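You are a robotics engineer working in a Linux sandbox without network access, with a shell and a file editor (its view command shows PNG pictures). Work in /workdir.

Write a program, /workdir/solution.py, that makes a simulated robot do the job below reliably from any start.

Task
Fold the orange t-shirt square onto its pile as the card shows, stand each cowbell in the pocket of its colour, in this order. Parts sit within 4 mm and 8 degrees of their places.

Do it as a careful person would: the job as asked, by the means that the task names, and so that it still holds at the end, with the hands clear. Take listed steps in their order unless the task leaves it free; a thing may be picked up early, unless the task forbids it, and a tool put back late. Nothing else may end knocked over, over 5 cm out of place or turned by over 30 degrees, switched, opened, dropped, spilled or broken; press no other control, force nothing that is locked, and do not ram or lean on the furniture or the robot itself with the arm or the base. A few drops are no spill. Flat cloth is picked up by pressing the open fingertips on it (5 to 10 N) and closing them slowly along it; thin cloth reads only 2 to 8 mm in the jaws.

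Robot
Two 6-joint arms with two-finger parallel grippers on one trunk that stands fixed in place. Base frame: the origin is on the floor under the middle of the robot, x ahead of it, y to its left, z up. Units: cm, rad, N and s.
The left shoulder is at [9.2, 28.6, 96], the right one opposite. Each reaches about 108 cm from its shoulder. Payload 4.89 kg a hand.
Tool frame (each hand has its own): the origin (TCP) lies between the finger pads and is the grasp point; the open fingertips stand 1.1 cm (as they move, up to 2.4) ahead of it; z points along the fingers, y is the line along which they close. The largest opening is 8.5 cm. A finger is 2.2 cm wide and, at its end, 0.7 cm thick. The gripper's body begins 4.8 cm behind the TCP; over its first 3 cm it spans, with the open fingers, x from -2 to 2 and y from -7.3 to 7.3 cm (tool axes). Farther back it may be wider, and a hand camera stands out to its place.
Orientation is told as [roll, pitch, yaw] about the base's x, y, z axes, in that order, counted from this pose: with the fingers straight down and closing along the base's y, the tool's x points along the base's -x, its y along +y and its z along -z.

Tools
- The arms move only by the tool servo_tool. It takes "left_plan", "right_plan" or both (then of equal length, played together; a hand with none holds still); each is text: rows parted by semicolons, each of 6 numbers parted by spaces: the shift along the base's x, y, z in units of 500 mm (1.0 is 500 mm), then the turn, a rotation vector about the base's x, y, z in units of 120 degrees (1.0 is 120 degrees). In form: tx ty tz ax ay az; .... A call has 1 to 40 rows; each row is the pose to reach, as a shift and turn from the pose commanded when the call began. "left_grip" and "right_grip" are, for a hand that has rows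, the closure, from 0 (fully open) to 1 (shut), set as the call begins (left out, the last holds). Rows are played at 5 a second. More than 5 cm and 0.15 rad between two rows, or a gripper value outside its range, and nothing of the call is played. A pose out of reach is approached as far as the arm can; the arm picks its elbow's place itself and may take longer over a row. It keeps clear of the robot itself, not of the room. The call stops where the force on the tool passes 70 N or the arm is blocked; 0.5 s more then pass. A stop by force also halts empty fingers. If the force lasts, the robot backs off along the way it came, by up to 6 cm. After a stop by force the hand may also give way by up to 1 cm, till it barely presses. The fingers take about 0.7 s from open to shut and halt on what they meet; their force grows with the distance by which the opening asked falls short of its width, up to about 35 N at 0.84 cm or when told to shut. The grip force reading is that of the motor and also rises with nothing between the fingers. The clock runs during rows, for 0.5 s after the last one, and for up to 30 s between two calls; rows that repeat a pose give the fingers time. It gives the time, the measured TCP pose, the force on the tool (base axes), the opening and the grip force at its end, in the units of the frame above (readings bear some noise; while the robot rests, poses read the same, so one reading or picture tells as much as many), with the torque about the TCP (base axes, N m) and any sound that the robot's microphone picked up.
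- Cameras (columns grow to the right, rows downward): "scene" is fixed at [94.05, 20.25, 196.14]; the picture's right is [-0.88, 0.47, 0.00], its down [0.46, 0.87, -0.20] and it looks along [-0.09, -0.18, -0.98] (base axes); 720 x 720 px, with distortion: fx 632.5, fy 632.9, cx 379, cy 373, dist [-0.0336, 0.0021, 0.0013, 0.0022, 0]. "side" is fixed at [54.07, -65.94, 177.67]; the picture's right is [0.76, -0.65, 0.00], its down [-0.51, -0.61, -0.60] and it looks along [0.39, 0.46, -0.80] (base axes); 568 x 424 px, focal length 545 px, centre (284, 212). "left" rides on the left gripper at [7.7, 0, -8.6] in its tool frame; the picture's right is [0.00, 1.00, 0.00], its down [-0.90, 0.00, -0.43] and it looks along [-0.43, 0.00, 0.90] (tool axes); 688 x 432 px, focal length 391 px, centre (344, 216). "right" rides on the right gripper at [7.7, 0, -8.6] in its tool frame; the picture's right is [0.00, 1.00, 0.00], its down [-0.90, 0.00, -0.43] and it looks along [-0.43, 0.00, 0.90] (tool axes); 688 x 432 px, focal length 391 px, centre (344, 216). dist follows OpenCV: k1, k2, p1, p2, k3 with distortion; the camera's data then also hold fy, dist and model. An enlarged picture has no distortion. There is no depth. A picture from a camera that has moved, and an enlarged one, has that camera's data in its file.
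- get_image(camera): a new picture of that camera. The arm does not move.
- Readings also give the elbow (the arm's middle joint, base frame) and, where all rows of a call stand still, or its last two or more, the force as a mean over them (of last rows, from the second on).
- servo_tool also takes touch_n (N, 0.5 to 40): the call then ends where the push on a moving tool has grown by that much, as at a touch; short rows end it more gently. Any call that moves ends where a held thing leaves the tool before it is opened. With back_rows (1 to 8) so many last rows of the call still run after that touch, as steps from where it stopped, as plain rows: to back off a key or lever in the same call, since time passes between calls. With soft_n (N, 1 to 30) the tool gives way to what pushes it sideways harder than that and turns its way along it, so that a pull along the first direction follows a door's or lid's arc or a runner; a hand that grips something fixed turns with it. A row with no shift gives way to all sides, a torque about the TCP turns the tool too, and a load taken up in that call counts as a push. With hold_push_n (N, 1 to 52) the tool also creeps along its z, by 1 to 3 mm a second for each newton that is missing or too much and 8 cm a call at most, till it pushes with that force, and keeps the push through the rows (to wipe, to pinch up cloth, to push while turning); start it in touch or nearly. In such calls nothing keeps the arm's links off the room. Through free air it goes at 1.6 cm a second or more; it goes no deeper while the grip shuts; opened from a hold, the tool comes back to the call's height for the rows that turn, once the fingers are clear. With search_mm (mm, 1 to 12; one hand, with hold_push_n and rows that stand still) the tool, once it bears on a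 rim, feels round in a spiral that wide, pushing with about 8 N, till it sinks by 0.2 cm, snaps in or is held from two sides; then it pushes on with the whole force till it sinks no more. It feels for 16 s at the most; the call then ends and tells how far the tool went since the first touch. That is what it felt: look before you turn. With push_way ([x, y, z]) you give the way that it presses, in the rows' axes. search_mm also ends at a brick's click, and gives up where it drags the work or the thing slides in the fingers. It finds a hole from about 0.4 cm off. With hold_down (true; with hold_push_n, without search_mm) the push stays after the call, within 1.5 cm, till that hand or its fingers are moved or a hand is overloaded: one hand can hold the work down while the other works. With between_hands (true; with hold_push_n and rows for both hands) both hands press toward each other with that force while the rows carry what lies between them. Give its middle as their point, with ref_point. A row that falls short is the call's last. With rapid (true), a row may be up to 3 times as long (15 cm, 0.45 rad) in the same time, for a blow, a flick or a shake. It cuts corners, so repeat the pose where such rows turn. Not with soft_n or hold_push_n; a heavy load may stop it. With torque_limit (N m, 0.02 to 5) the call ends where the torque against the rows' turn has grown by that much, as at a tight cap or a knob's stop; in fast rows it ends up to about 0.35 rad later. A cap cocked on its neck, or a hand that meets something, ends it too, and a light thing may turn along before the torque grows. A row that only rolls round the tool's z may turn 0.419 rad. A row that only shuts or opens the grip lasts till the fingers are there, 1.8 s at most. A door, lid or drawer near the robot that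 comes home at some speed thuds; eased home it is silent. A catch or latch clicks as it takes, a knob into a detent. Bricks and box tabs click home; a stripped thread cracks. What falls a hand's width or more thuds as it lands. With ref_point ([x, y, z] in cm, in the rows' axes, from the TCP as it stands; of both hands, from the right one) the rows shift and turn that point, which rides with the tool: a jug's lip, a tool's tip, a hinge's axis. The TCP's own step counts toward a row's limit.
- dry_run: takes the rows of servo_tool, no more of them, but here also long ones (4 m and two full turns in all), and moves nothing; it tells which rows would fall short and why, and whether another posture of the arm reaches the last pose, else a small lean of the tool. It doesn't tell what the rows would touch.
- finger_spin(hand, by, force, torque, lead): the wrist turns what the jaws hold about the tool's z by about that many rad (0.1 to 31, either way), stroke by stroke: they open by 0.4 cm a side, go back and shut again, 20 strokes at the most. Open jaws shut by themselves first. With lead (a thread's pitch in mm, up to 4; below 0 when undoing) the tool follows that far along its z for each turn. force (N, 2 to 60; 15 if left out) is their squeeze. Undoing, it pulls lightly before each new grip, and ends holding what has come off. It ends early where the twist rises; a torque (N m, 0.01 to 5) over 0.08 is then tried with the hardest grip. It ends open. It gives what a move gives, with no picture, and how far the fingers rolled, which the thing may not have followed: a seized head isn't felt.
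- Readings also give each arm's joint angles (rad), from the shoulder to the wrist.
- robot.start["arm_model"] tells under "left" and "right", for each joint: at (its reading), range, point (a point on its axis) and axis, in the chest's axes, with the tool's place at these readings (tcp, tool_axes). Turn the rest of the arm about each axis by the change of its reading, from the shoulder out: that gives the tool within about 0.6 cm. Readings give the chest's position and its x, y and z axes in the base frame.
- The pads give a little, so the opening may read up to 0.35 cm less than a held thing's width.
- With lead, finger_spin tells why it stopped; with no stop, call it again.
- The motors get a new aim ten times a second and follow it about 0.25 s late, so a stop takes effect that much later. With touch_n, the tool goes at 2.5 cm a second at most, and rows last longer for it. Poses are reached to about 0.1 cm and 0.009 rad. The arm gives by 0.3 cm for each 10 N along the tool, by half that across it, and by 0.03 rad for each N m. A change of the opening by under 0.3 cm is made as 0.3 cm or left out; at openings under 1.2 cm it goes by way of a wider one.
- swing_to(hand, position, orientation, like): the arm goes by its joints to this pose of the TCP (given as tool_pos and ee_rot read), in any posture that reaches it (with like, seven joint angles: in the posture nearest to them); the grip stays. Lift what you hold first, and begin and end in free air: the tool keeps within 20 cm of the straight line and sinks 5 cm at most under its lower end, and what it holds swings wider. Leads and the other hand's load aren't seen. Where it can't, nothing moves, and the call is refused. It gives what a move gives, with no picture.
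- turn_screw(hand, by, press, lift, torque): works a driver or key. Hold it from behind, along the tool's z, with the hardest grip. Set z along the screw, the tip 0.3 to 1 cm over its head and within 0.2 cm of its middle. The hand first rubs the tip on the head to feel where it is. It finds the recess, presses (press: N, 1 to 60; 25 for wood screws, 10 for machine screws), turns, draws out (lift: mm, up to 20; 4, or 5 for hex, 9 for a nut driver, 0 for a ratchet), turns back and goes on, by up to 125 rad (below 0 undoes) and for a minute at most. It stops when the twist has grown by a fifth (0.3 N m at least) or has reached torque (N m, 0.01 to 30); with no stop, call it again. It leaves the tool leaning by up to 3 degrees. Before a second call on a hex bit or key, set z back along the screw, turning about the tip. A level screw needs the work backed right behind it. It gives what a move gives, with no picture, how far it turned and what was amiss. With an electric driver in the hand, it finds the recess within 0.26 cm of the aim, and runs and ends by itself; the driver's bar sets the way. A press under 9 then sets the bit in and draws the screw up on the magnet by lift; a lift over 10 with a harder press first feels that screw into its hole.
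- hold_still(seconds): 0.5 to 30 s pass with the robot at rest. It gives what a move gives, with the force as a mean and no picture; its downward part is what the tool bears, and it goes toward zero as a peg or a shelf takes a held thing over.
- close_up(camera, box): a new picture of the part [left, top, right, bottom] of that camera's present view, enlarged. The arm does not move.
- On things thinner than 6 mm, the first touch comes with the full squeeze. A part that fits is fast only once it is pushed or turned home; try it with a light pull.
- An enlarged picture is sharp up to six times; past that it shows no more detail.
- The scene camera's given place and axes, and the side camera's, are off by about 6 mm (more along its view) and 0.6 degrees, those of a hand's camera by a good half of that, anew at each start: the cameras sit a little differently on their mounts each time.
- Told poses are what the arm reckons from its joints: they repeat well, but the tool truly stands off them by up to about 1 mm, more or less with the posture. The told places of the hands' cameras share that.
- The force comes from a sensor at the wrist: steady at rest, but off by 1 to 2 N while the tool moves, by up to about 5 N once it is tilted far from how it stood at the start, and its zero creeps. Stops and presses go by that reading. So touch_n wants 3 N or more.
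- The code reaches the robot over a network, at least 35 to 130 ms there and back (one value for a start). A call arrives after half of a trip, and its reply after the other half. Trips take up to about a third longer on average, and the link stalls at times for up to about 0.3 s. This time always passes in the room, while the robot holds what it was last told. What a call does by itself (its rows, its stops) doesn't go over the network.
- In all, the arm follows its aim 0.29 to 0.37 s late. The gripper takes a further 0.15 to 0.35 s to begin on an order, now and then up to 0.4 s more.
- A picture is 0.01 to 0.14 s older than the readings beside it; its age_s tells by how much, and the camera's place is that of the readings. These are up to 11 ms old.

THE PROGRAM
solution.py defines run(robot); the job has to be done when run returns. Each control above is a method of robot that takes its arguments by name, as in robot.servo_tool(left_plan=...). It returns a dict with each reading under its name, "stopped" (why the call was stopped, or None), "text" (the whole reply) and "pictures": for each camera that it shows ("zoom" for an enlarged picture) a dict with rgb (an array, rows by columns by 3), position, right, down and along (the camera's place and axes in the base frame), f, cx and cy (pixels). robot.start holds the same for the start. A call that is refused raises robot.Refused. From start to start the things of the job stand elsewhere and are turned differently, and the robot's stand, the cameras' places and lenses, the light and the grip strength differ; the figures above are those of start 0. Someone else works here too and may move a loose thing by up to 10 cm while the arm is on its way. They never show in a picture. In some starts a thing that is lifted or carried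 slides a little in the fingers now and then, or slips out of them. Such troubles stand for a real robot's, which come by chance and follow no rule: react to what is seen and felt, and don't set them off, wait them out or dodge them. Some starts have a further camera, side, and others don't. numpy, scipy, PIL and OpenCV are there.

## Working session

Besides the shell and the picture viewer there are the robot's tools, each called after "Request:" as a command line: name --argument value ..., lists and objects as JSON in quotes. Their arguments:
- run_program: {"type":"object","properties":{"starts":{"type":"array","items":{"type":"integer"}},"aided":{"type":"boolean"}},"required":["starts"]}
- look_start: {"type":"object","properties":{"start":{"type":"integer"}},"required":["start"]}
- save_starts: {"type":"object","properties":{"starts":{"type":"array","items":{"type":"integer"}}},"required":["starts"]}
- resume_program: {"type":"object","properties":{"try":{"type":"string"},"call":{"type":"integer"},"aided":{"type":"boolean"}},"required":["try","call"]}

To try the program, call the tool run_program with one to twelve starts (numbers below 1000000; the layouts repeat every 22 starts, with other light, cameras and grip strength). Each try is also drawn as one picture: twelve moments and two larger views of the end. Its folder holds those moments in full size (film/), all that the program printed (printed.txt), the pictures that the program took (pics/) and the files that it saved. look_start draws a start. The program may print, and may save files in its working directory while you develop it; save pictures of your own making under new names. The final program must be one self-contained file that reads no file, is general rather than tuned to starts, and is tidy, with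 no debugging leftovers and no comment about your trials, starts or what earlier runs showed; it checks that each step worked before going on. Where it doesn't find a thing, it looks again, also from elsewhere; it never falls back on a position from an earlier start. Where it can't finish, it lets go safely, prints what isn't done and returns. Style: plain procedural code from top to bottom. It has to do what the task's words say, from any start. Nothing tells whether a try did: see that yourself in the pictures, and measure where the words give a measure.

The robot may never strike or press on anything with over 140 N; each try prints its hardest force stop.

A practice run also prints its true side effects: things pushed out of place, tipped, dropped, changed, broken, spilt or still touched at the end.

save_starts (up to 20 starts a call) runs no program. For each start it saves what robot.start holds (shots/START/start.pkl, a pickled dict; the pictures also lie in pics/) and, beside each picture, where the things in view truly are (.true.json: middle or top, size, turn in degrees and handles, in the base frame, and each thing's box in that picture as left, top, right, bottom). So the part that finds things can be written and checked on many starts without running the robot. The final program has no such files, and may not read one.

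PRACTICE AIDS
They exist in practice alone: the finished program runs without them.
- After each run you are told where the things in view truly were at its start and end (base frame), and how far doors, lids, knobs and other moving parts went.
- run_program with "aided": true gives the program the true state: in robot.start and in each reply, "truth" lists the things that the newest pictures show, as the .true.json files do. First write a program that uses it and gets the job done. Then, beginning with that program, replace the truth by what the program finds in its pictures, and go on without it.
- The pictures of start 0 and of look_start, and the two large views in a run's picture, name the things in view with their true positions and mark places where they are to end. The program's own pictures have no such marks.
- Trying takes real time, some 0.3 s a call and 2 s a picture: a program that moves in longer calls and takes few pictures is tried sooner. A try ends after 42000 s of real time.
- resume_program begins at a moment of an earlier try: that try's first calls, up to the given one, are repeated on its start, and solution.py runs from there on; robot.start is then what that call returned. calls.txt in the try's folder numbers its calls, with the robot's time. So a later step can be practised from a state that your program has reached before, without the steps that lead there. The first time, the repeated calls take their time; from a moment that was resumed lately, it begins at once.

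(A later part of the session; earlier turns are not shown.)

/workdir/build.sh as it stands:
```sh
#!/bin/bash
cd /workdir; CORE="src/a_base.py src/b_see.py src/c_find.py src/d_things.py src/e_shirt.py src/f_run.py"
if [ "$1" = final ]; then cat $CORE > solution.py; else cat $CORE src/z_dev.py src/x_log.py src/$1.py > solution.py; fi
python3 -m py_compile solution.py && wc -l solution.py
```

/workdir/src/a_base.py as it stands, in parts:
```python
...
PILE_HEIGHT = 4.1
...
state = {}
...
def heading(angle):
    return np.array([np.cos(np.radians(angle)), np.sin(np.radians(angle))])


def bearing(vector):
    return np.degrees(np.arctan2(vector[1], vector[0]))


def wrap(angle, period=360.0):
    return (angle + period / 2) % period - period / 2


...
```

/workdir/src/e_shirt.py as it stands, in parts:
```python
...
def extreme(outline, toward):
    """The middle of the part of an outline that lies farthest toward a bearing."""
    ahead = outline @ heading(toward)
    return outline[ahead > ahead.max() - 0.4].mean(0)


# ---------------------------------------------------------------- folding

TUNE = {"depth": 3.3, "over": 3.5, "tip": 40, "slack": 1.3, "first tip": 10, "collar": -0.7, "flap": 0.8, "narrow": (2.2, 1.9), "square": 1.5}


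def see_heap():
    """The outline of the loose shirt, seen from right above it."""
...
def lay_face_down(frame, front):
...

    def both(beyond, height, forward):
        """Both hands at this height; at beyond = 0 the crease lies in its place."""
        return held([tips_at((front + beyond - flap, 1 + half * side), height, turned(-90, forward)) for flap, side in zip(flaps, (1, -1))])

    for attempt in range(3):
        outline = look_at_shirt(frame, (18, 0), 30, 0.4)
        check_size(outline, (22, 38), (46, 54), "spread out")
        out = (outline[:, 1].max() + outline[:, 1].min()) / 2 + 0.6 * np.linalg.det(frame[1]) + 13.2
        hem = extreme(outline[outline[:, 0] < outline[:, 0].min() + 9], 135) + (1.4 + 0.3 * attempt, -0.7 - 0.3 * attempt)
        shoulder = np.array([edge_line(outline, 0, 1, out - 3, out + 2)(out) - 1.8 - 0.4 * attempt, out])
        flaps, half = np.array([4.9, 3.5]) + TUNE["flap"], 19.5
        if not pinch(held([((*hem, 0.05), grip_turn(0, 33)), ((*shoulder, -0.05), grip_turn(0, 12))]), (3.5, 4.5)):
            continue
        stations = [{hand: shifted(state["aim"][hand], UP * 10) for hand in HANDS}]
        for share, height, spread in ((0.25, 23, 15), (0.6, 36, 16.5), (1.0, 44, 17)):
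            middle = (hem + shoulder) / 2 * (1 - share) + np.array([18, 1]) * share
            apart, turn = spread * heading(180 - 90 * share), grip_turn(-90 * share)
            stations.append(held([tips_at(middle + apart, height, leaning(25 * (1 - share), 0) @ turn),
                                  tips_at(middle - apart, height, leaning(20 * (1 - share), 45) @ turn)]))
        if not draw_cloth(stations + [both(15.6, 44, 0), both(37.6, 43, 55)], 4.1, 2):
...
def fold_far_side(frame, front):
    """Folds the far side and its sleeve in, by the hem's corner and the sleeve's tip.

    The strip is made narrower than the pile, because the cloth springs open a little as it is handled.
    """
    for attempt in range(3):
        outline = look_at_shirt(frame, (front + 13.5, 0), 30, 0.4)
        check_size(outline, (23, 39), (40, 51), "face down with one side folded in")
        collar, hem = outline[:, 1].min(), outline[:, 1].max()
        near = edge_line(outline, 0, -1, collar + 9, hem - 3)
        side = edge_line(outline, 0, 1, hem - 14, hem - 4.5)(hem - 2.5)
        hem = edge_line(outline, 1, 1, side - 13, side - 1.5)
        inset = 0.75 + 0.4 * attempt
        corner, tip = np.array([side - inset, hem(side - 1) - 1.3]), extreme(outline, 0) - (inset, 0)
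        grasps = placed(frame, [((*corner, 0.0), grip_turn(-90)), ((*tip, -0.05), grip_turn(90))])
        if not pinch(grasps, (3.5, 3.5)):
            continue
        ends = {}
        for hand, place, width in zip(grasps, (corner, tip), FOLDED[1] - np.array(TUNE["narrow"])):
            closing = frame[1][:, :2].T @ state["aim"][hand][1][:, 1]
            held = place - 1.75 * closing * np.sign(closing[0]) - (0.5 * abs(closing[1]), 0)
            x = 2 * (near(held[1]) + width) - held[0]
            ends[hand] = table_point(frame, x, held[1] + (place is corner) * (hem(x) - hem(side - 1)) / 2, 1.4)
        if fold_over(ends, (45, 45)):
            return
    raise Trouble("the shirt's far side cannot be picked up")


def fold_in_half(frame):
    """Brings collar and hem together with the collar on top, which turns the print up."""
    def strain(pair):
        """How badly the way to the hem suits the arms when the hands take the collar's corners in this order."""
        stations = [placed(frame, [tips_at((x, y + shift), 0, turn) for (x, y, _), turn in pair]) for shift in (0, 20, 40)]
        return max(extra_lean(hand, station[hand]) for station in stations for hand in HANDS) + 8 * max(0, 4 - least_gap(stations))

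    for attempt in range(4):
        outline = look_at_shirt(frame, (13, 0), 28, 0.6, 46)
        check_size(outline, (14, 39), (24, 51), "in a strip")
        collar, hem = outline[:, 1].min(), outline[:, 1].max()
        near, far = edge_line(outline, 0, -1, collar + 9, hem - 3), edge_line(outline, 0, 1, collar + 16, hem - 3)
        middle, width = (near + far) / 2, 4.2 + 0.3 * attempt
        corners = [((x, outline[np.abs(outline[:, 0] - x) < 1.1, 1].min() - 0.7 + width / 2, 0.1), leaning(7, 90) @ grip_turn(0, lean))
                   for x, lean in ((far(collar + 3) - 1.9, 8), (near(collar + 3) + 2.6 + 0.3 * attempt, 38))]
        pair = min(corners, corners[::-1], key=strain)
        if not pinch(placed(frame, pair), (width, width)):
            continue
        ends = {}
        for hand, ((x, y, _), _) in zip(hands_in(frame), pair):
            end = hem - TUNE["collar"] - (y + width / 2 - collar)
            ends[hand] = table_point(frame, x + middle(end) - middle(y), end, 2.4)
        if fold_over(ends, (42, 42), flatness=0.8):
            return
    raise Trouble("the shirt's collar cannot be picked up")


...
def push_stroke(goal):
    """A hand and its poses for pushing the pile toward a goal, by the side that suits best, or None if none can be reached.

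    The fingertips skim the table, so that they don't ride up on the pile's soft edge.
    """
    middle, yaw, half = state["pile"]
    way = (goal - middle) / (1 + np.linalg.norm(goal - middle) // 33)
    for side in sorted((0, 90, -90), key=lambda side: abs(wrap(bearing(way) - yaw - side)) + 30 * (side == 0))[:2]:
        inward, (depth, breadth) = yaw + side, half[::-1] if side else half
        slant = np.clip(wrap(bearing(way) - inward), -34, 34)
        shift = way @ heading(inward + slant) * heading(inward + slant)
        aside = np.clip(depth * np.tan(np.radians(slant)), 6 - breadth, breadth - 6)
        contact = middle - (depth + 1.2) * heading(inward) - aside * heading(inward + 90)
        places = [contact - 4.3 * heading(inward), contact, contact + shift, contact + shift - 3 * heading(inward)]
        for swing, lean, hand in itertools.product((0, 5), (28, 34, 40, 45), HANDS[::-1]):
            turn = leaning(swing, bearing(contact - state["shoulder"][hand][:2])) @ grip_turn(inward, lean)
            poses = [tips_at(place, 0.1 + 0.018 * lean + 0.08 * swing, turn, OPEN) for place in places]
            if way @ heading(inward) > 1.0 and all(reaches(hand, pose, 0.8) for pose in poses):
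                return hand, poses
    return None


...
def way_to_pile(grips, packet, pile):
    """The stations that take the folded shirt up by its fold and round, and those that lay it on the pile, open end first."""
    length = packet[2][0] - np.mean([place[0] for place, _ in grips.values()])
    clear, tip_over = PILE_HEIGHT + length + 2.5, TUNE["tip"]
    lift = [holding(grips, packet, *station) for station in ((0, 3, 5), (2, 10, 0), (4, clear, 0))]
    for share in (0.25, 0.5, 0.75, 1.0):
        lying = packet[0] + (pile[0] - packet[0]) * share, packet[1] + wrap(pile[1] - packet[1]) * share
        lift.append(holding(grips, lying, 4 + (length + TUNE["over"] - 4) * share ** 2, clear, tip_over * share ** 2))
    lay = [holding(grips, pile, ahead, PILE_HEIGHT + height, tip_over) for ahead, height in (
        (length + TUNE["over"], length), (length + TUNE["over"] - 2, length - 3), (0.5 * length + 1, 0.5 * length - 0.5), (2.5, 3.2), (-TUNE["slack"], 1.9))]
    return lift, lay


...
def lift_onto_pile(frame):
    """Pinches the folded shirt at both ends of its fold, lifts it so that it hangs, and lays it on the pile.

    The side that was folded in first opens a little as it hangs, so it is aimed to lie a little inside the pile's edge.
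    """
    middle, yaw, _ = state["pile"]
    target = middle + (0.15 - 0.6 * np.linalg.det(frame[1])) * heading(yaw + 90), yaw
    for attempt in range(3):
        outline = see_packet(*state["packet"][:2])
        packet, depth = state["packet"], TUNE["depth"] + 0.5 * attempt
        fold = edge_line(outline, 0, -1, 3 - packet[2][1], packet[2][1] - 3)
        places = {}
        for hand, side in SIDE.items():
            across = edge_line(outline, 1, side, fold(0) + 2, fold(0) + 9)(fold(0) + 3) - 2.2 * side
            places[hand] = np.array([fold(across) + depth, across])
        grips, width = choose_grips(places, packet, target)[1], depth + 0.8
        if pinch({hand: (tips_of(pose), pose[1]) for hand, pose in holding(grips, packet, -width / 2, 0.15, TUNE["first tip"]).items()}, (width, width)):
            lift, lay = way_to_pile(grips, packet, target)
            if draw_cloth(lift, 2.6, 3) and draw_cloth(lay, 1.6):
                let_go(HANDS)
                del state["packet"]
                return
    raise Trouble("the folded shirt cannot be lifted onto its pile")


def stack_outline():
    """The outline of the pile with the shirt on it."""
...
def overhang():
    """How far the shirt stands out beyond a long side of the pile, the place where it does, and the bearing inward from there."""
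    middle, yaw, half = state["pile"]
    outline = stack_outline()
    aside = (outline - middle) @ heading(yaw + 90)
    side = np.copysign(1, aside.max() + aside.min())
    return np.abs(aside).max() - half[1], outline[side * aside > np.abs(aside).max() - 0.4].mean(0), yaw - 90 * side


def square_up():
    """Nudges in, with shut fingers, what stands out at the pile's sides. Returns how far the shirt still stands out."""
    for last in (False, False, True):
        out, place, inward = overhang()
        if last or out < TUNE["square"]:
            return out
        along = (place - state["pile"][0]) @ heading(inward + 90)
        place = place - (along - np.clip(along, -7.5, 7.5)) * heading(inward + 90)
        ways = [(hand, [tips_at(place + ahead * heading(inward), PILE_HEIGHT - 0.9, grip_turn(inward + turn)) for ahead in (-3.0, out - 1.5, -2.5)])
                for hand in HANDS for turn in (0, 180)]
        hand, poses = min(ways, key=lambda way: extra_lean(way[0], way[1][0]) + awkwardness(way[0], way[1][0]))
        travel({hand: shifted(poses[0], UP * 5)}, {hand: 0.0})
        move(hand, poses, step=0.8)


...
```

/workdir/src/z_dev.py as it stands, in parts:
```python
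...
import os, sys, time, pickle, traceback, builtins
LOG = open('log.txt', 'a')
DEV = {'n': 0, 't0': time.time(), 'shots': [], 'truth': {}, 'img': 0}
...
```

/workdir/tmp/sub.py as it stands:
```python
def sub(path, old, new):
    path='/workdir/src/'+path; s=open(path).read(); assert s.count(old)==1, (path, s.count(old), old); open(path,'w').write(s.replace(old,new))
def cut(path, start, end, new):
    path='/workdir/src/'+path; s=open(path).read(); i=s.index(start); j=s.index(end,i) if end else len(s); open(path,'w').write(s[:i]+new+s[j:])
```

```bash
cd /workdir && cp -r src old/src_024 && cat > tmp/ed.py <<'E'
from sub import *
f='e_shirt.py'
sub(f,'''TUNE = {"depth": 3.3, "over": 3.5, "tip": 40, "slack": 1.3, "first tip": 10, "collar": -0.7, "flap": 0.8, "narrow": (2.2, 1.9), "square": 1.5}


''','')
sub(f,'''# ---------------------------------------------------------------- folding

def see_heap''','''# ---------------------------------------------------------------- folding

def see_heap''')
sub(f,'''        out = (outline[:, 1].max() + outline[:, 1].min()) / 2 + 0.6 * np.linalg.det(frame[1]) + 13.2
''','''        out = (outline[:, 1].max() + outline[:, 1].min()) / 2 + 13.8
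''')
sub(f,'''        flaps, half = np.array([4.9, 3.5]) + TUNE["flap"], 19.5
''','''        flaps, half = (5.7, 4.3), 19.5
''')
sub(f,'FOLDED[1] - np.array(TUNE["narrow"])','FOLDED[1] - (2.2, 1.9)')
sub(f,'end = hem - TUNE["collar"] - (y + width / 2 - collar)','end = hem + 1.1 - (y + width / 2 - collar)')
sub(f,'''    clear, tip_over = PILE_HEIGHT + length + 2.5, TUNE["tip"]
''','''    clear, beyond, tip_over = PILE_HEIGHT + length + 2.5, length + 3.5, 40
''')
sub(f,'4 + (length + TUNE["over"] - 4) * share ** 2','4 + (beyond - 4) * share ** 2')
sub(f,'''        (length + TUNE["over"], length), (length + TUNE["over"] - 2, length - 3), (0.5 * length + 1, 0.5 * length - 0.5), (2.5, 3.2), (-TUNE["slack"], 1.9))]''',
'''        (beyond, length), (beyond - 2, length - 3), (0.5 * length + 1, 0.5 * length - 0.5), (2.5, 3.2), (-1.3, 1.9))]''')
sub(f,'TUNE["depth"] + 0.5 * attempt','3.3 + 0.5 * attempt')
sub(f,'0.15, TUNE["first tip"])','0.15, 10)')
sub(f,'out < TUNE["square"]','out < 1.5')
sub(f,'''    The side that was folded in first opens a little as it hangs, so it is aimed to lie a little inside the pile's edge.
''','''    The side that was folded in first opens a little as it hangs, so it is aimed to lie a little inside the pile's edge.
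''')
sub(f,'(0.15 - 0.6 * np.linalg.det(frame[1]))','(0.1 - 0.5 * np.linalg.det(frame[1]))')
sub(f,'''    """How far the shirt stands out beyond a long side of the pile, the place where it does, and the bearing inward from there."""
    middle, yaw, half = state["pile"]
    outline = stack_outline()
    aside = (outline - middle) @ heading(yaw + 90)
    side = np.copysign(1, aside.max() + aside.min())
    return np.abs(aside).max() - half[1], outline[side * aside > np.abs(aside).max() - 0.4].mean(0), yaw - 90 * side
''','''    """How far the shirt stands out beyond the pile's sides or collar end, the place where it does, and the bearing inward from there."""
    middle, yaw, half = state["pile"]
    outline = stack_outline()
    out, outward = max((((outline - middle) @ heading(yaw + turn)).max() - edge, yaw + turn)
                       for turn, edge in ((90, half[1]), (-90, half[1]), (0, half[0] + 0.7)))
    return out, extreme(outline, outward), outward + 180
''')
sub(f,'''what stands out at the pile's sides. Returns how far the shirt still stands out."""
    for last in (False, False, True):''','''what stands out over the pile. Returns how far the shirt still stands out."""
    for last in (False, False, False, True):''')
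sub(f,'''        slant = np.clip(wrap(bearing(way) - inward), -34, 34)
''','''        inward += side / 90 * np.clip(side / 90 * wrap(bearing(way) - inward) - 24, 0, 12)
        slant = np.clip(wrap(bearing(way) - inward), -34, 34)
''')
sub(f,'''    The fingertips skim the table, so that they don't ride up on the pile's soft edge.
''','''    The fingertips skim the table, so that they don't ride up on the pile's soft edge. As the collar end is
    not pushed, a way that slants far toward the fold is met by turning the pile a little.
''')
sub('z_dev.py',"LOG = open(","TUNE = {}\nLOG = open(")
E
PYTHONPATH=tmp python3 tmp/ed.py; grep -n TUNE src/[a-f]_*.py; grep -n TUNE mock2.py; ./build.sh x_full; cat par.sh; (time ./par.sh $(seq 0 21)) 2>&1 | cut -c1-190 | tail -60
```

```text
2087 solution.py
#!/bin/bash
# parallel mock audit: ./par.sh [flags] -- layouts
cd /workdir; F=(); while [[ "$1" == -* ]]; do F+=("$1"); shift; done
for k in "$@"; do echo $k; done | xargs -P $(nproc) -I{} sh -c "python3 mock2.py ${F[*]} {} > tmp/mock_{}.txt 2>&1"
for k in "$@"; do cat tmp/mock_$k.txt; done
== 0 sim 398 s, 340 calls, cpu 13: line -59.5 m1 front 2.6 s2.5 go re board Pl15/r15 X0/0 Pl32/r12 X12/4 X0/0 X2/0 Pl0/r0>9,0 X0/0 Pl38/r10>7,0 X0/0 PILE[-5.0, 14.0] GRIPS strain 1.6 pile [1
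== 1 sim 436 s, 364 calls, cpu 16: line -52.8 m1 front 2.6 s1.7 re gr bl board Pl15/r15 X0/0 Pl32/r12 X0/0 X0/7 X0/0 Pl0/r0 X0/0 Pl38/r10>7,0 X0/0 PILE[-5.0, 14.0] GRIPS strain 0.9 pile [14.
== 2 sim 409 s, 340 calls, cpu 14: line -47.9 m1 front 2.6 s2.5 go si board Pl15/r15 X0/0 Pl32/r12 X10/4 X0/0 X0/0 Pl0/r0>9,0 X0/0 Pl38/r10>7,0 X0/0 PILE[-4.0, 23.0] GRIPS strain 0.9 pile [1
== 3 sim 498 s, 405 calls, cpu 18: line -34.1 m-1 front 2.6 s2.1 go si re bl board Pl15/r15>27,-30 X0/4 Pr32/l12 X0/10 X0/0 X0/0 Pr0/l0 X0/0 Pr38/l10>7,0 X18/0 PILE[-5.0, 30.0] GRIPS strain 
== 4 sim 428 s, 351 calls, cpu 15: line -53.0 m1 front 1.6 s9.3 gr bl board Pl15/r15 X0/0 Pl32/r12>24,15 X20/16 X0/0 X10/0 Pl0>17,0/r0>29,-30 X0/0 Pl38/r10>7,0 X0/2 PILE[-11.0, 33.0] GRIPS s
== 5 sim 332 s, 278 calls, cpu 10: line -58.3 m1 front 2.6 s0.1 si re Pl15/r15 X0/0 Pl32/r12 X0/0 X0/0 X0/0 Pl0/r0 X0/0 Pl10>7,0/r38 X0/0 GRIPS strain 0.6 pile [15.0, -97.0] 9 l lean 23 cam 
== 6 sim 373 s, 318 calls, cpu 14: line -52.4 m1 front 2.6 s0.1 re bl board Pl15/r15 X0/0 Pl32/r12 X0/0 X0/0 X0/0 Pl0/r0 X0/0 Pl10/r38>44,0 X0/0 GRIPS strain 1.1 pile [18.0, -92.0] 15 l lean
== 7 sim 392 s, 340 calls, cpu 14: line -52.5 m1 front 2.6 s1.5 re bl board Pl15/r15 X0/0 Pl32/r12 X2/0 X0/0 X0/0 Pl0/r0 X0/0 Pl38/r10>7,0 X0/0 PILE[-6.0, 24.0] GRIPS strain 0.9 pile [12.0, 
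== 8 sim 435 s, 358 calls, cpu 15: line -46.3 m1 front 2.6 s1.4 go re board Pl15/r15 X0/0 Pl32/r12 X0/0 X0/4 X0/0 Pl0/r0 X0/0 Pl38/r10>7,0 X0/0 PILE[-9.0, 22.0] GRIPS strain 0.9 pile [12.0, 
== 9 sim 466 s, 386 calls, cpu 17: line -53.9 m1 front 1.8 s6.8 go re gr bl board Pl15/r15 X0/0 Pl32/r12>24,0 X18/12 X0/0 X10/0 Pl0>12,0/r0>23,-30 X0/0 Pl38/r10>7,0 X0/0 PILE[-9.0, 32.0] GRI
== 10 sim 474 s, 384 calls, cpu 17: line -41.8 m1 front 2.6 s1.7 go si re gr board Pl15>21,0/r15 X2/0 Pl32/r12 X0/0 X0/6 X0/0 Pl0/r0 X0/0 Pl38/r10>7,0 X0/0 PILE[-6.0, 28.0] GRIPS strain 0.9 
== 11 sim 415 s, 340 calls, cpu 14: line -53.9 m1 front 2.6 s1.7 re bl board Pl15/r15 X0/0 Pl32/r12 X0/0 X0/7 X0/0 Pl0/r0 X0/0 Pl38/r10>7,0 X0/0 PILE[-4.0, 25.0] GRIPS strain 0.9 pile [12.0,
== 12 sim 429 s, 342 calls, cpu 14: line -43.5 m1 front 2.6 s1.7 re board Pl15/r15 X0/0 Pl32/r12 X0/0 X0/7 X0/0 Pl0/r0 X0/0 Pl38/r10>7,0 X0/0 PILE[-9.0, 32.0] GRIPS strain 0.9 pile [12.0, -6
== 13 sim 495 s, 407 calls, cpu 16: line -41.2 m-1 front 2.6 s2.1 go re gr bl board Pl15/r15>10,0 X0/6 Pr32/l12 X0/2 X0/0 X0/0 Pr0/l0 X0/0 Pr38/l10>7,0 X16/0 PILE[-10.0, 12.0] GRIPS strain 1
      139 move_through:273<draw_cloth:1407<w:48<spread_shirt:1550 ['left trunk 32']
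== 14 sim 532 s, 446 calls, cpu 22: line -47.0 m-1 front -1.4 s9.0 go si re gr bl board HEAP[-8. 15.] Pl15/r15>32,-29 X20/26 Pr32/l12 X0/38 X20/4 X2/22 Pr0>29,-59/l0 X0/0 Pr38>38,30/l10>7,0 
== 15 sim 370 s, 318 calls, cpu 12: line -54.4 m1 front 2.6 s1.7 re board Pl15/r15 X0/0 Pl32/r12 X2/0 X0/7 X0/0 Pl0/r0 X0/0 Pl38/r10>7,0 X0/0 PILE[-5.0, 21.0] GRIPS strain 1.0 pile [13.0, -8
== 16 sim 542 s, 430 calls, cpu 19: line 44.0 m1 front 0.6 s4.2 go si re gr bl board HEAP[20. 41.] Pl15/r15 X2/0 Pl32/r12 X20/0 X0/0 X6/0 Pl0>9,0/r0 X0/0 Pl38/r10>7,0 X0/0 PILE[16.0, 51.0] G
== 17 sim 516 s, 404 calls, cpu 18: line -33.9 m-1 front 2.3 s3.2 go si re gr bl board Pl15>27,0/r15>17,0 X0/4 Pr32/l12 X0/14 X0/0 X0/0 Pr0>12,0/l0 X0/0 Pr38/l10>7,0 X0/0 PILE[-11.0, 28.0] G
      209 move_through:273<press_and_slide:1445<w:48<fetch_pile:1668 ['right low -2.4']
      211 move_through:273<press_and_slide:1448<w:48<fetch_pile:1668 ['right low -2.4']
      213 move_through:273<press_and_slide:1449<w:48<fetch_pile:1668 ['right low -0.4']
== 18 sim 405 s, 340 calls, cpu 14: line -49.7 m1 front 2.6 s1.8 re gr board Pl15/r15 X2/0 Pl32/r12 X8/0 X0/0 X0/0 Pl0/r0 X0/0 Pl38/r10>7,0 X0/0 PILE[-7.0, 21.0] GRIPS strain 0.9 pile [12.0,
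== 19 sim 449 s, 368 calls, cpu 16: line -43.8 m1 front 1.7 s7.0 re bl board Pl15/r15 X0/0 Pl32/r12>24,0 X20/12 X0/0 X10/0 Pl0>17,0/r0>23,-30 X0/0 Pl38/r10>7,0 X0/0 PILE[-5.0, 28.0] GRIPS st
== 20 sim 464 s, 382 calls, cpu 16: line -47.0 m1 front 2.6 s2.4 go si bl board Pl15/r15 X0/0 Pl32/r12>18,0 X10/4 X0/0 X0/0 Pl0/r0>9,0 X0/0 Pl38/r10>7,0 X0/0 PILE[-11.0, 23.0] GRIPS strain 0
== 21 sim 421 s, 340 calls, cpu 15: line -50.9 m1 front 2.6 s1.9 go gr board Pl15/r15 X0/0 Pl32/r12 X8/0 X0/0 X0/0 Pl0/r0 X0/0 Pl38/r10>7,0 X0/0 PILE[-6.0, 19.0] GRIPS strain 0.9 pile [12.0,

real	2m59.697s
user	5m41.834s
sys	0m4.083s
```

```bash
cd /workdir && cat tmp/mock_16.txt | cut -c1-700; cat tmp/mock_17.txt | cut -c1-700; cat tmp/mock_13.txt | cut -c1-600; grep -n 'low' mock2.py | cut -c1-220; grep -E 'press_and_slide<fetch' runs/024_start1777/log.txt | cut -c1-200
```

```text
== 16 sim 542 s, 430 calls, cpu 19: line 44.0 m1 front 0.6 s4.2 go si re gr bl board HEAP[20. 41.] Pl15/r15 X2/0 Pl32/r12 X20/0 X0/0 X6/0 Pl0>9,0/r0 X0/0 Pl38/r10>7,0 X0/0 PILE[16.0, 51.0] GRIPS strain 1.3 pile [36.0, -38.0] 0 l lean 36 cam 90 r lean 0 cam 90 Pl37/r9 X0/0 X0/0 PUSH[-8.0, -25.0] r27 PUSH[-8.0, -25.0] r27 board go si re gr bl 
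== 17 sim 516 s, 404 calls, cpu 18: line -33.9 m-1 front 2.3 s3.2 go si re gr bl board Pl15>27,0/r15>17,0 X0/4 Pr32/l12 X0/14 X0/0 X0/0 Pr0>12,0/l0 X0/0 Pr38/l10>7,0 X0/0 PILE[-11.0, 28.0] GRIPS strain 0.6 pile [9.0, -66.0] 0 l lean 23 cam 90 r lean 0 cam -90 Pl25/r9 X0/0 X0/0 PUSH[11.0, -29.0] r39 board go si re gr bl 
      209 move_through:273<press_and_slide:1445<w:48<fetch_pile:1668 ['right low -2.4']
      211 move_through:273<press_and_slide:1448<w:48<fetch_pile:1668 ['right low -2.4']
      213 move_through:273<press_and_slide:1449<w:48<fetch_pile:1668 ['right low -0.4']
== 13 sim 495 s, 407 calls, cpu 16: line -41.2 m-1 front 2.6 s2.1 go re gr bl board Pl15/r15>10,0 X0/6 Pr32/l12 X0/2 X0/0 X0/0 Pr0/l0 X0/0 Pr38/l10>7,0 X16/0 PILE[-10.0, 12.0] GRIPS strain 14.9 pile [12.0, -76.0] 20 l lean 36 cam 90 r lean 0 cam 90 Pl37/r9 X0/0 X24/0 PUSH[10.0, -12.0] r27 board go si re gr bl 
      139 move_through:273<draw_cloth:1407<w:48<spread_shirt:1550 ['left trunk 32']
164 travel<press_and_slide<fetch_pile t=450.8 real=3191   | l [38.5, 12.0, 28.3] F[-0.1, 0.0, -0.6] w8.52 g0 | r [14.8, -92.8, 7.1] F[-1.6, -1.2, 0.3] w8.52 g0
165 press_and_slide<fetch_pile<put_on_pile t=453.0 real=3199 STOP stopped in row 8 (right hand): the force on the to  | r [14.8, -92.8, 4.5] F[-1.9, -0.9, -0.4] w8.52 g0
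166 press_and_slide<fetch_pile<put_on_pile t=458.0 real=3227   | r [9.2, -69.2, 3.9] F[6.8, -6.0, 17.3] w8.55 g1
167 press_and_slide<fetch_pile<put_on_pile t=459.6 real=3234   | r [9.0, -68.8, 10.7] F[-2.0, -1.3, -0.8] w8.52 g0
```

Request:
run_program --starts '[1807,1817,1818,1821,1820,1805,1806,1811,1829,1839,1842,1843]' --aided true

```text
start 1807: the program ran to its end; ended at 579 s after 223 calls; force stops 0; side effects: none; picture: runs/025_start1807/film.png
truly, at the start (base frame, cm): orange t-shirt middle [91.6, -12.9, 77.5], its own corners (two of the hem, then the upper outer ends) [[88.0, -15.8, 74.3], [91.8, -14.2, 74.1], [99.2, -16.6, 74.1], [84.4, -5.3, 74.1]], the middle of its top edge [95.3, -8.9, 74.6], 21% lying open; prize board middle [63.4, 14.3, 75.2], turned 58.0 degrees; gold cowbell middle [57.7, 5.3, 76.9], turned -94.0 degrees; silver cowbell middle [52.7, 9.4, 76.9], turned 0.0 degrees; red cowbell middle [75.4, -0.1, 76.9], turned -14.0 degrees; green cowbell middle [50.5, 27.1, 76.9], turned -87.0 degrees; blue cowbell middle [63.0, -7.8, 76.9], turned 117.0 degrees
truly, at the end (base frame, cm): orange t-shirt middle [109.1, -44.1, 79.7], its own corners (two of the hem, then the upper outer ends) [[116.2, -36.0, 79.2], [117.5, -38.1, 78.8], [114.5, -44.1, 81.0], [105.7, -45.3, 78.9]], the middle of its top edge [115.9, -35.8, 79.5], 25% lying open; prize board middle [63.4, 14.1, 75.2], turned 58.0 degrees; gold cowbell middle [72.6, 8.5, 78.7], turned -122.0 degrees; silver cowbell middle [68.0, 11.2, 78.7], turned -122.0 degrees; red cowbell middle [63.6, 14.2, 78.7], turned -123.0 degrees; green cowbell middle [58.9, 17.0, 78.7], turned -123.0 degrees; blue cowbell middle [54.3, 20.0, 78.7], turned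 57.0 degrees

start 1817: the program ran to its end; ended at 329 s after 129 calls; force stops 0; side effects: none; picture: runs/025_start1817/film.png
truly, at the start (base frame, cm): orange t-shirt middle [87.7, -16.1, 77.5], its own corners (two of the hem, then the upper outer ends) [[84.4, -19.3, 74.3], [88.0, -17.4, 74.1], [95.7, -19.2, 74.1], [80.0, -9.0, 74.1]], the middle of its top edge [91.2, -11.8, 74.7], 21% lying open; prize board middle [48.7, 16.9, 75.2], turned 140.0 degrees; gold cowbell middle [65.8, -3.4, 76.9], turned -101.0 degrees; silver cowbell middle [37.3, 20.0, 76.9], turned 57.0 degrees; red cowbell middle [62.8, 16.5, 76.9], turned -99.0 degrees; green cowbell middle [46.7, 0.4, 76.9], turned 129.0 degrees; blue cowbell middle [73.6, -1.2, 76.9], turned -50.0 degrees
truly, at the end (base frame, cm): orange t-shirt middle [68.1, 1.8, 75.5], its own corners (two of the hem, then the upper outer ends) [[75.5, -4.7, 75.8], [79.1, -6.4, 76.6], [69.1, -17.1, 74.2], [52.6, 18.7, 74.2]], the middle of its top edge [59.3, 3.5, 74.2], 40% lying open; prize board middle [51.5, 29.4, 75.2], turned 139.0 degrees; gold cowbell middle [84.0, 14.3, 76.9], turned -99.0 degrees; silver cowbell middle [37.3, 20.0, 76.9], turned 57.0 degrees; red cowbell middle [72.2, 25.9, 76.9], turned -94.0 degrees; green cowbell middle [65.9, 32.3, 76.9], turned 128.0 degrees; blue cowbell middle [78.7, 19.5, 76.9], turned -53.0 degrees
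Stopped, because the shirt has not come to lie spread out. Not done: folding the shirt onto its pile; putting the board back; standing the cowbells in their pockets.

start 1818: the program ran to its end; ended at 902 s after 342 calls; force stops 0; side effects: none; picture: runs/025_start1818/film.png
truly, at the start (base frame, cm): orange t-shirt middle [77.0, 26.1, 77.5], its own corners (two of the hem, then the upper outer ends) [[75.5, 21.8, 74.3], [77.8, 25.2, 74.1], [85.4, 27.1, 74.1], [66.8, 28.7, 74.1]], the middle of its top edge [78.0, 31.6, 74.6], 20% lying open; prize board middle [42.4, 54.4, 75.2], turned 45.0 degrees; gold cowbell middle [42.5, 35.9, 76.9], turned 78.0 degrees; silver cowbell middle [51.3, 62.9, 76.9], turned 27.0 degrees; red cowbell middle [56.7, 34.7, 76.9], turned -162.0 degrees; green cowbell middle [33.9, 48.6, 76.9], turned -80.0 degrees; blue cowbell middle [61.9, 41.6, 76.9], turned -4.0 degrees
truly, at the end (base frame, cm): orange t-shirt middle [91.2, 8.2, 79.6], its own corners (two of the hem, then the upper outer ends) [[94.6, 18.4, 79.1], [96.2, 15.2, 78.6], [98.7, 9.4, 80.9], [88.8, 9.8, 78.8]], the middle of its top edge [97.3, 16.6, 79.1], 26% lying open; prize board middle [42.7, 54.9, 75.2], turned 46.0 degrees; gold cowbell middle [50.4, 47.3, 78.7], turned 47.0 degrees; silver cowbell middle [46.4, 51.1, 78.7], turned -133.0 degrees; red cowbell middle [42.7, 54.9, 78.7], turned -134.0 degrees; green cowbell middle [38.8, 58.6, 78.7], turned -133.0 degrees; blue cowbell middle [34.9, 62.4, 78.7], turned 46.0 degrees

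start 1821: the program ran to its end; ended at 903 s after 344 calls; force stops 0; side effects: none; picture: runs/025_start1821/film.png
truly, at the start (base frame, cm): orange t-shirt middle [90.0, -23.0, 77.5], its own corners (two of the hem, then the upper outer ends) [[88.4, -27.4, 74.3], [90.9, -24.0, 74.1], [98.5, -22.3, 74.1], [80.0, -20.1, 74.1]], the middle of its top edge [91.2, -17.6, 74.7], 20% lying open; prize board middle [52.9, 13.9, 75.2], turned 46.0 degrees; gold cowbell middle [66.7, -5.9, 76.9], turned -97.0 degrees; silver cowbell middle [61.0, 23.2, 76.9], turned -155.0 degrees; red cowbell middle [58.8, -5.5, 76.9], turned 153.0 degrees; green cowbell middle [75.8, 5.5, 76.9], turned -53.0 degrees; blue cowbell middle [47.0, 8.2, 76.9], turned 43.0 degrees
truly, at the end (base frame, cm): orange t-shirt middle [106.4, -40.8, 79.7], its own corners (two of the hem, then the upper outer ends) [[115.1, -30.9, 79.2], [115.0, -33.2, 78.7], [110.9, -42.6, 81.4], [102.7, -41.8, 80.8]], the middle of its top edge [112.9, -34.1, 80.2], 26% lying open; prize board middle [52.9, 13.7, 75.2], turned 46.0 degrees; gold cowbell middle [60.7, 6.3, 78.7], turned -134.0 degrees; silver cowbell middle [56.9, 10.0, 78.7], turned 45.0 degrees; red cowbell middle [53.0, 13.8, 78.7], turned 46.0 degrees; green cowbell middle [49.1, 17.6, 78.7], turned -135.0 degrees; blue cowbell middle [45.1, 21.2, 78.7], turned 46.0 degrees

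start 1820: the program ran to its end; ended at 742 s after 285 calls; force stops 0; side effects: none; picture: runs/025_start1820/film.png
truly, at the start (base frame, cm): orange t-shirt middle [76.6, -74.6, 77.5], its own corners (two of the hem, then the upper outer ends) [[73.4, -77.8, 74.3], [77.0, -75.8, 74.1], [84.7, -77.4, 74.1], [68.8, -67.7, 74.1]], the middle of its top edge [80.0, -70.1, 74.6], 21% lying open; prize board middle [60.2, -31.5, 75.2], turned -128.0 degrees; gold cowbell middle [58.7, -62.6, 76.9], turned 71.0 degrees; silver cowbell middle [40.9, -45.3, 76.9], turned 114.0 degrees; red cowbell middle [61.7, -53.8, 76.9], turned -160.0 degrees; green cowbell middle [44.5, -28.5, 76.9], turned 168.0 degrees; blue cowbell middle [50.2, -45.2, 76.9], turned -121.0 degrees
truly, at the end (base frame, cm): orange t-shirt middle [95.3, -89.1, 79.6], its own corners (two of the hem, then the upper outer ends) [[102.1, -80.9, 78.8], [104.8, -83.4, 79.2], [91.7, -89.9, 79.0], [94.7, -84.7, 81.4]], the middle of its top edge [103.7, -81.7, 79.4], 25% lying open; prize board middle [60.0, -31.6, 75.2], turned -128.0 degrees; gold cowbell middle [51.4, -24.9, 78.7], turned 52.0 degrees; silver cowbell middle [55.7, -28.3, 78.7], turned 52.0 degrees; red cowbell middle [60.1, -31.6, 78.7], turned 52.0 degrees; green cowbell middle [64.3, -34.9, 78.7], turned 52.0 degrees; blue cowbell middle [68.5, -38.2, 78.7], turned -127.0 degrees

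start 1805: the program ran to its end; ended at 526 s after 212 calls; force stops 0; side effects: none; picture: runs/025_start1805/film.png
truly, at the start (base frame, cm): orange t-shirt middle [76.8, -19.7, 77.5], its own corners (two of the hem, then the upper outer ends) [[72.2, -20.4, 74.3], [76.3, -20.9, 74.1], [81.6, -26.7, 74.1], [74.4, -9.5, 74.1]], the middle of its top edge [82.1, -18.0, 74.7], 20% lying open; prize board middle [69.3, 16.9, 75.2], turned 0.0 degrees; gold cowbell middle [61.1, 23.3, 76.9], turned -48.0 degrees; silver cowbell middle [67.9, 35.4, 76.9], turned -117.0 degrees; red cowbell middle [84.9, 13.6, 76.9], turned 25.0 degrees; green cowbell middle [59.8, 11.1, 76.9], turned 170.0 degrees; blue cowbell middle [61.1, -0.1, 76.9], turned -68.0 degrees
truly, at the end (base frame, cm): orange t-shirt middle [67.8, -50.7, 79.5], its own corners (two of the hem, then the upper outer ends) [[79.7, -50.5, 78.9], [79.1, -56.3, 79.4], [67.2, -48.5, 79.7], [70.1, -46.4, 80.8]], the middle of its top edge [77.4, -52.0, 79.5], 27% lying open; prize board middle [69.3, 17.1, 75.2], turned 0.0 degrees; gold cowbell middle [69.3, 6.4, 78.7], turned 179.0 degrees; silver cowbell middle [69.3, 11.7, 78.7], turned 179.0 degrees; red cowbell middle [69.3, 17.2, 78.7], turned -1.0 degrees; green cowbell middle [69.3, 22.5, 78.7], turned 179.0 degrees; blue cowbell middle [69.3, 28.0, 78.7], turned -1.0 degrees; folded orange t-shirt middle [68.9, -51.8, 77.1], turned -96.0 degrees; folded orange t-shirt middle [70.0, -52.1, 75.0], turned -98.0 degrees

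start 1806: the program ran to its end; ended at 487 s after 187 calls; force stops 0; side effects: none; picture: runs/025_start1806/film.png
truly, at the start (base frame, cm): orange t-shirt middle [83.1, -26.6, 77.5], its own corners (two of the hem, then the upper outer ends) [[78.5, -27.0, 74.3], [82.6, -27.7, 74.1], [87.5, -33.9, 74.1], [81.4, -16.2, 74.1]], the middle of its top edge [88.5, -25.3, 74.6], 21% lying open; prize board middle [75.7, 10.0, 75.2], turned 4.0 degrees; gold cowbell middle [86.0, 13.8, 76.9], turned 104.0 degrees; silver cowbell middle [66.2, -12.7, 76.9], turned 1.0 degrees; red cowbell middle [80.7, 30.4, 76.9], turned -20.0 degrees; green cowbell middle [65.1, 31.3, 76.9], turned 41.0 degrees; blue cowbell middle [72.1, 33.7, 76.9], turned 149.0 degrees
truly, at the end (base frame, cm): orange t-shirt middle [75.5, -56.0, 79.4], its own corners (two of the hem, then the upper outer ends) [[86.4, -54.4, 79.0], [86.4, -60.1, 79.0], [74.7, -55.0, 79.6], [80.6, -51.2, 80.7]], the middle of its top edge [85.4, -57.1, 78.8], 26% lying open; prize board middle [75.9, 10.2, 75.2], turned 6.0 degrees; gold cowbell middle [77.0, -0.4, 78.7], turned 6.0 degrees; silver cowbell middle [76.3, 4.8, 78.7], turned 6.0 degrees; red cowbell middle [76.0, 10.2, 78.7], turned -174.0 degrees; green cowbell middle [75.4, 15.6, 78.7], turned 6.0 degrees; blue cowbell middle [74.9, 21.0, 78.7], turned -174.0 degrees; folded orange t-shirt middle [75.1, -56.6, 77.1], turned -92.0 degrees; folded orange t-shirt middle [76.2, -56.2, 75.0], turned -93.0 degrees

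start 1811: the program ran to its end; ended at 632 s after 237 calls; force stops 0; side effects: none; picture: runs/025_start1811/film.png
truly, at the start (base frame, cm): orange t-shirt middle [74.1, -12.5, 77.5], its own corners (two of the hem, then the upper outer ends) [[69.7, -13.7, 74.3], [73.8, -13.8, 74.1], [79.7, -19.0, 74.1], [70.7, -2.6, 74.1]], the middle of its top edge [79.2, -10.3, 74.6], 21% lying open; prize board middle [70.2, 25.1, 75.2], turned -1.0 degrees; gold cowbell middle [92.6, 25.6, 76.9], turned 35.0 degrees; silver cowbell middle [83.5, 22.9, 76.9], turned -51.0 degrees; red cowbell middle [78.3, 9.7, 76.9], turned 32.0 degrees; green cowbell middle [61.3, 38.2, 76.9], turned -125.0 degrees; blue cowbell middle [66.1, -1.4, 76.9], turned -119.0 degrees
truly, at the end (base frame, cm): orange t-shirt middle [73.8, -47.4, 79.5], its own corners (two of the hem, then the upper outer ends) [[83.0, -50.6, 79.3], [81.8, -54.4, 79.2], [75.5, -45.1, 79.1], [78.2, -46.4, 81.2]], the middle of its top edge [83.3, -53.2, 79.1], 27% lying open; prize board middle [70.1, 25.2, 75.2], turned -2.0 degrees; gold cowbell middle [69.5, 14.4, 78.7], turned -2.0 degrees; silver cowbell middle [69.8, 19.7, 78.7], turned -2.0 degrees; red cowbell middle [70.0, 25.2, 78.7], turned -3.0 degrees; green cowbell middle [70.3, 30.6, 78.7], turned 178.0 degrees; blue cowbell middle [70.5, 35.9, 78.7], turned 177.0 degrees; folded orange t-shirt middle [74.6, -46.9, 77.1], turned -114.0 degrees; folded orange t-shirt middle [75.5, -46.5, 75.0], turned -116.0 degrees

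start 1829: the program ran to its end; ended at 583 s after 232 calls; force stops 0; side effects: none; picture: runs/025_start1829/film.png
truly, at the start (base frame, cm): orange t-shirt middle [91.6, -12.9, 77.5], its own corners (two of the hem, then the upper outer ends) [[88.0, -15.8, 74.3], [91.8, -14.2, 74.1], [99.2, -16.6, 74.1], [84.4, -5.3, 74.1]], the middle of its top edge [95.3, -8.9, 74.6], 21% lying open; prize board middle [63.4, 14.3, 75.2], turned 58.0 degrees; gold cowbell middle [57.7, 5.3, 76.9], turned -94.0 degrees; silver cowbell middle [52.7, 9.4, 76.9], turned 0.0 degrees; red cowbell middle [75.4, -0.1, 76.9], turned -14.0 degrees; green cowbell middle [50.5, 27.1, 76.9], turned -87.0 degrees; blue cowbell middle [63.0, -7.8, 76.9], turned 117.0 degrees
truly, at the end (base frame, cm): orange t-shirt middle [108.3, -43.9, 79.6], its own corners (two of the hem, then the upper outer ends) [[115.8, -34.5, 79.2], [117.3, -38.6, 78.8], [115.2, -46.4, 80.1], [108.0, -45.1, 79.3]], the middle of its top edge [115.7, -36.6, 79.2], 26% lying open; prize board middle [63.4, 14.5, 75.2], turned 58.0 degrees; gold cowbell middle [72.4, 8.7, 78.7], turned -122.0 degrees; silver cowbell middle [68.0, 11.6, 78.7], turned -122.0 degrees; red cowbell middle [63.4, 14.6, 78.7], turned -122.0 degrees; green cowbell middle [58.8, 17.3, 78.7], turned -122.0 degrees; blue cowbell middle [54.2, 20.3, 78.7], turned 59.0 degrees

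start 1839: the program ran to its end; ended at 762 s after 334 calls; force stops 0; side effects: none; picture: runs/025_start1839/film.png
truly, at the start (base frame, cm): orange t-shirt middle [87.7, -16.1, 77.5], its own corners (two of the hem, then the upper outer ends) [[84.4, -19.3, 74.3], [88.0, -17.4, 74.1], [95.7, -19.2, 74.1], [80.0, -9.0, 74.1]], the middle of its top edge [91.2, -11.8, 74.7], 21% lying open; prize board middle [48.7, 16.9, 75.2], turned 140.0 degrees; gold cowbell middle [65.8, -3.4, 76.9], turned -101.0 degrees; silver cowbell middle [37.3, 20.0, 76.9], turned 57.0 degrees; red cowbell middle [62.8, 16.5, 76.9], turned -99.0 degrees; green cowbell middle [46.7, 0.4, 76.9], turned 129.0 degrees; blue cowbell middle [73.6, -1.2, 76.9], turned -50.0 degrees
truly, at the end (base frame, cm): orange t-shirt middle [101.6, -35.3, 79.6], its own corners (two of the hem, then the upper outer ends) [[103.7, -23.2, 79.8], [107.2, -25.7, 79.3], [106.3, -35.5, 81.2], [101.7, -39.9, 79.8]], the middle of its top edge [104.8, -25.6, 79.7], 27% lying open; prize board middle [48.9, 16.7, 75.2], turned 140.0 degrees; gold cowbell middle [55.9, 25.1, 78.7], turned -40.0 degrees; silver cowbell middle [52.4, 20.9, 78.7], turned 141.0 degrees; red cowbell middle [49.0, 16.7, 78.7], turned -40.0 degrees; green cowbell middle [45.5, 12.6, 78.7], turned -40.0 degrees; blue cowbell middle [41.9, 8.5, 78.7], turned -40.0 degrees

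start 1842: the program ran to its end; ended at 794 s after 308 calls; force stops 0; side effects: none; picture: runs/025_start1842/film.png
truly, at the start (base frame, cm): orange t-shirt middle [76.6, -74.6, 77.5], its own corners (two of the hem, then the upper outer ends) [[73.4, -77.8, 74.3], [77.0, -75.8, 74.1], [84.7, -77.4, 74.1], [68.8, -67.7, 74.1]], the middle of its top edge [80.0, -70.1, 74.6], 21% lying open; prize board middle [60.2, -31.5, 75.2], turned -128.0 degrees; gold cowbell middle [58.7, -62.6, 76.9], turned 71.0 degrees; silver cowbell middle [40.9, -45.3, 76.9], turned 114.0 degrees; red cowbell middle [61.7, -53.8, 76.9], turned -160.0 degrees; green cowbell middle [44.5, -28.5, 76.9], turned 168.0 degrees; blue cowbell middle [50.2, -45.2, 76.9], turned -121.0 degrees
truly, at the end (base frame, cm): orange t-shirt middle [95.2, -89.7, 79.4], its own corners (two of the hem, then the upper outer ends) [[101.6, -80.8, 78.9], [104.6, -83.7, 79.1], [95.0, -89.4, 78.6], [92.8, -82.5, 80.7]], the middle of its top edge [102.7, -82.7, 78.9], 27% lying open; prize board middle [60.3, -31.0, 75.2], turned -128.0 degrees; gold cowbell middle [51.7, -24.3, 78.7], turned 53.0 degrees; silver cowbell middle [56.1, -27.7, 78.7], turned 53.0 degrees; red cowbell middle [60.4, -31.0, 78.7], turned 52.0 degrees; green cowbell middle [64.7, -34.3, 78.7], turned 52.0 degrees; blue cowbell middle [68.8, -37.7, 78.7], turned -127.0 degrees

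start 1843: the program ran to its end; ended at 1476 s after 583 calls; force stops 0; side effects: none; picture: runs/025_start1843/film.png
truly, at the start (base frame, cm): orange t-shirt middle [90.0, -23.0, 77.5], its own corners (two of the hem, then the upper outer ends) [[88.4, -27.4, 74.3], [90.9, -24.0, 74.1], [98.5, -22.3, 74.1], [80.0, -20.1, 74.1]], the middle of its top edge [91.2, -17.6, 74.7], 20% lying open; prize board middle [52.9, 13.9, 75.2], turned 46.0 degrees; gold cowbell middle [66.7, -5.9, 76.9], turned -97.0 degrees; silver cowbell middle [61.0, 23.2, 76.9], turned -155.0 degrees; red cowbell middle [58.8, -5.5, 76.9], turned 153.0 degrees; green cowbell middle [75.8, 5.5, 76.9], turned -53.0 degrees; blue cowbell middle [47.0, 8.2, 76.9], turned 43.0 degrees
truly, at the end (base frame, cm): orange t-shirt middle [106.7, -40.7, 79.6], its own corners (two of the hem, then the upper outer ends) [[114.7, -32.7, 79.2], [114.2, -35.1, 79.6], [109.3, -44.3, 80.9], [105.2, -41.7, 78.6]], the middle of its top edge [114.7, -33.6, 79.4], 25% lying open; prize board middle [60.3, 24.9, 75.2], turned 2.0 degrees; gold cowbell middle [71.1, 10.7, 76.9], turned -179.0 degrees; silver cowbell middle [74.4, 28.7, 76.9], turned -149.0 degrees; red cowbell middle [70.2, 20.2, 76.9], turned -149.0 degrees; green cowbell middle [70.2, 35.2, 76.9], turned -178.0 degrees; blue cowbell middle [18.3, 2.5, 5.7], turned 47.0 degrees
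Stopped, because a cowbell is in the way and cannot be moved. Not done: standing the cowbells in their pockets.
```

```bash
cd /workdir; grep -n -E 'WORKPLACE|PINCH|SHIRT|TENSION|STOP.*(left|block)|PRINT|draw_cloth' runs/025_start1817/log.txt | tail -22 | cut -c1-260
```

```text
46:040 lower_bell<carry_bell<set_aside t=103.6 real=293 STOP stopped in row 9 (left hand): the force on the too  | l [42.0, -17.5, 1.7] F[0.6, 0.7, 0.5] w2.36 g35
63:054 lower_bell<carry_bell<set_aside t=137.0 real=390 STOP stopped in row 9 (left hand): the force on the too  | l [42.0, -35.5, 1.7] F[0.0, 0.4, 0.2] w2.36 g35
91:PINCH spread_shirt<fold_shirt False l [20.9, -58.4, 0.1] lean 15 w3.04 r [28.1, -76.6, 0.2] lean 21 w2.99
96:PINCH spread_shirt<fold_shirt True l [20.0, -58.7, 0.1] lean 15 w0.48 r [27.9, -75.8, 0.2] lean 7 w0.15
97:087 draw_cloth<spread_shirt<fold_shirt t=219.3 real=1208 STOP stopped in row 34 (right hand): the held thing lef  | l [28.8, -19.3, 7.9] F[-0.5, 1.2, 0.0] w0.48 g35 | r [28.8, -61.4, 7.9] F[1.0, 2.1, -1.9] w0.03 g0
98:088 draw_cloth<spread_shirt<fold_shirt t=226.7 real=1460   | l [20.0, -58.6, 1.1] F[0.0, 0.6, 0.6] w0.48 g35 | r [27.8, -75.8, 1.3] F[-0.2, 0.5, -1.6] w0.03 g0
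99:089 let_go<draw_cloth<spread_shirt t=228.4 real=1525   | l [20.0, -58.6, 1.3] F[0.1, 0.1, -0.7] w2.96 g0 | r [27.8, -75.8, 1.5] F[0.0, 0.3, -1.1] w3.04 g0
100:090 let_go<draw_cloth<spread_shirt t=230.0 real=1566   | l [19.7, -57.6, 13.2] F[-0.3, 0.6, -0.3] w2.96 g0 | r [27.6, -75.4, 13.6] F[-0.3, 0.3, -0.4] w3.04 g0
107:PINCH spread_shirt<fold_shirt True l [8.8, -37.0, 0.1] lean 15 w0.36 r [21.2, -63.9, 0.2] lean 15 w0.41
108:100 draw_cloth<spread_shirt<fold_shirt t=256.4 real=2035 STOP stopped in row 12 (left hand): the held thing left  | l [6.1, -18.3, 33.7] F[0.0, 0.1, 0.3] w0.00 g29 | r [6.0, -62.3, 33.8] F[0.8, 0.6, -1.1] w0.41 g36
109:101 draw_cloth<spread_shirt<fold_shirt t=259.3 real=2125   | l [8.9, -37.1, 1.1] F[0.2, 0.4, 0.6] w0.00 g28 | r [21.2, -63.9, 1.3] F[1.2, 0.2, 4.2] w0.41 g35
110:102 let_go<draw_cloth<spread_shirt t=262.1 real=2220   | l [8.9, -37.0, 1.3] F[0.6, 0.4, -0.2] w2.99 g0 | r [21.1, -63.9, 1.4] F[0.0, 1.0, 0.7] w2.99 g0
111:103 let_go<draw_cloth<spread_shirt t=263.5 real=2257   | l [8.6, -36.0, 13.2] F[-0.4, 0.4, -0.4] w2.99 g0 | r [20.8, -64.9, 13.2] F[0.5, 1.3, -1.4] w2.99 g0
117:PINCH spread_shirt<fold_shirt True l [8.3, -52.5, 0.1] lean 15 w0.44 r [21.1, -66.9, 0.2] lean 15 w0.44
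118:111 draw_cloth<spread_shirt<fold_shirt t=284.8 real=2750 STOP stopped in row 17 (right hand): the held thing lef  | l [4.4, -18.4, 33.4] F[0.2, 0.1, -0.8] w0.41 g35 | r [4.4, -62.3, 33.4] F[1.7, 1.5, -0.3] w0.00 g28
119:112 draw_cloth<spread_shirt<fold_shirt t=288.2 real=2845   | l [8.3, -52.6, 1.3] F[0.1, 0.7, 2.1] w0.41 g35 | r [21.1, -66.9, 1.3] F[1.1, 0.9, -0.1] w0.00 g28
120:113 let_go<draw_cloth<spread_shirt t=290.1 real=2895   | l [8.3, -52.6, 1.4] F[-0.2, 0.3, 0.0] w2.99 g0 | r [21.1, -66.9, 1.5] F[0.8, 0.8, -0.8] w2.99 g0
121:114 let_go<draw_cloth<spread_shirt t=291.6 real=2926   | l [7.8, -51.7, 13.2] F[-0.2, 0.7, -0.2] w2.99 g0 | r [20.9, -68.0, 13.3] F[1.0, 1.3, -1.3] w2.99 g0
128:PINCH spread_shirt<fold_shirt True l [11.9, -26.9, 0.1] lean 15 w0.32 r [10.8, -55.2, 0.2] lean 15 w0.36
129:124 draw_cloth<spread_shirt<fold_shirt t=316.3 real=3326   | l [21.9, -20.6, 1.2] F[4.4, -2.8, 0.5] w0.32 g36 | r [22.1, -60.1, 1.2] F[-4.0, 7.5, 0.6] w0.32 g35
133:SHIRT lay_face_down<fold_shirt x 8.83 30.33 y -23.33 16.5 area 595.14 rect [20.8, -3.22] 8.13 [10.15, 20.18] TRUE None
134:PRINT Stopped, because the shirt has not come to lie spread out. Not done: folding the shirt onto its pile; putting the board back; standing the cowbells in their pockets.
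```

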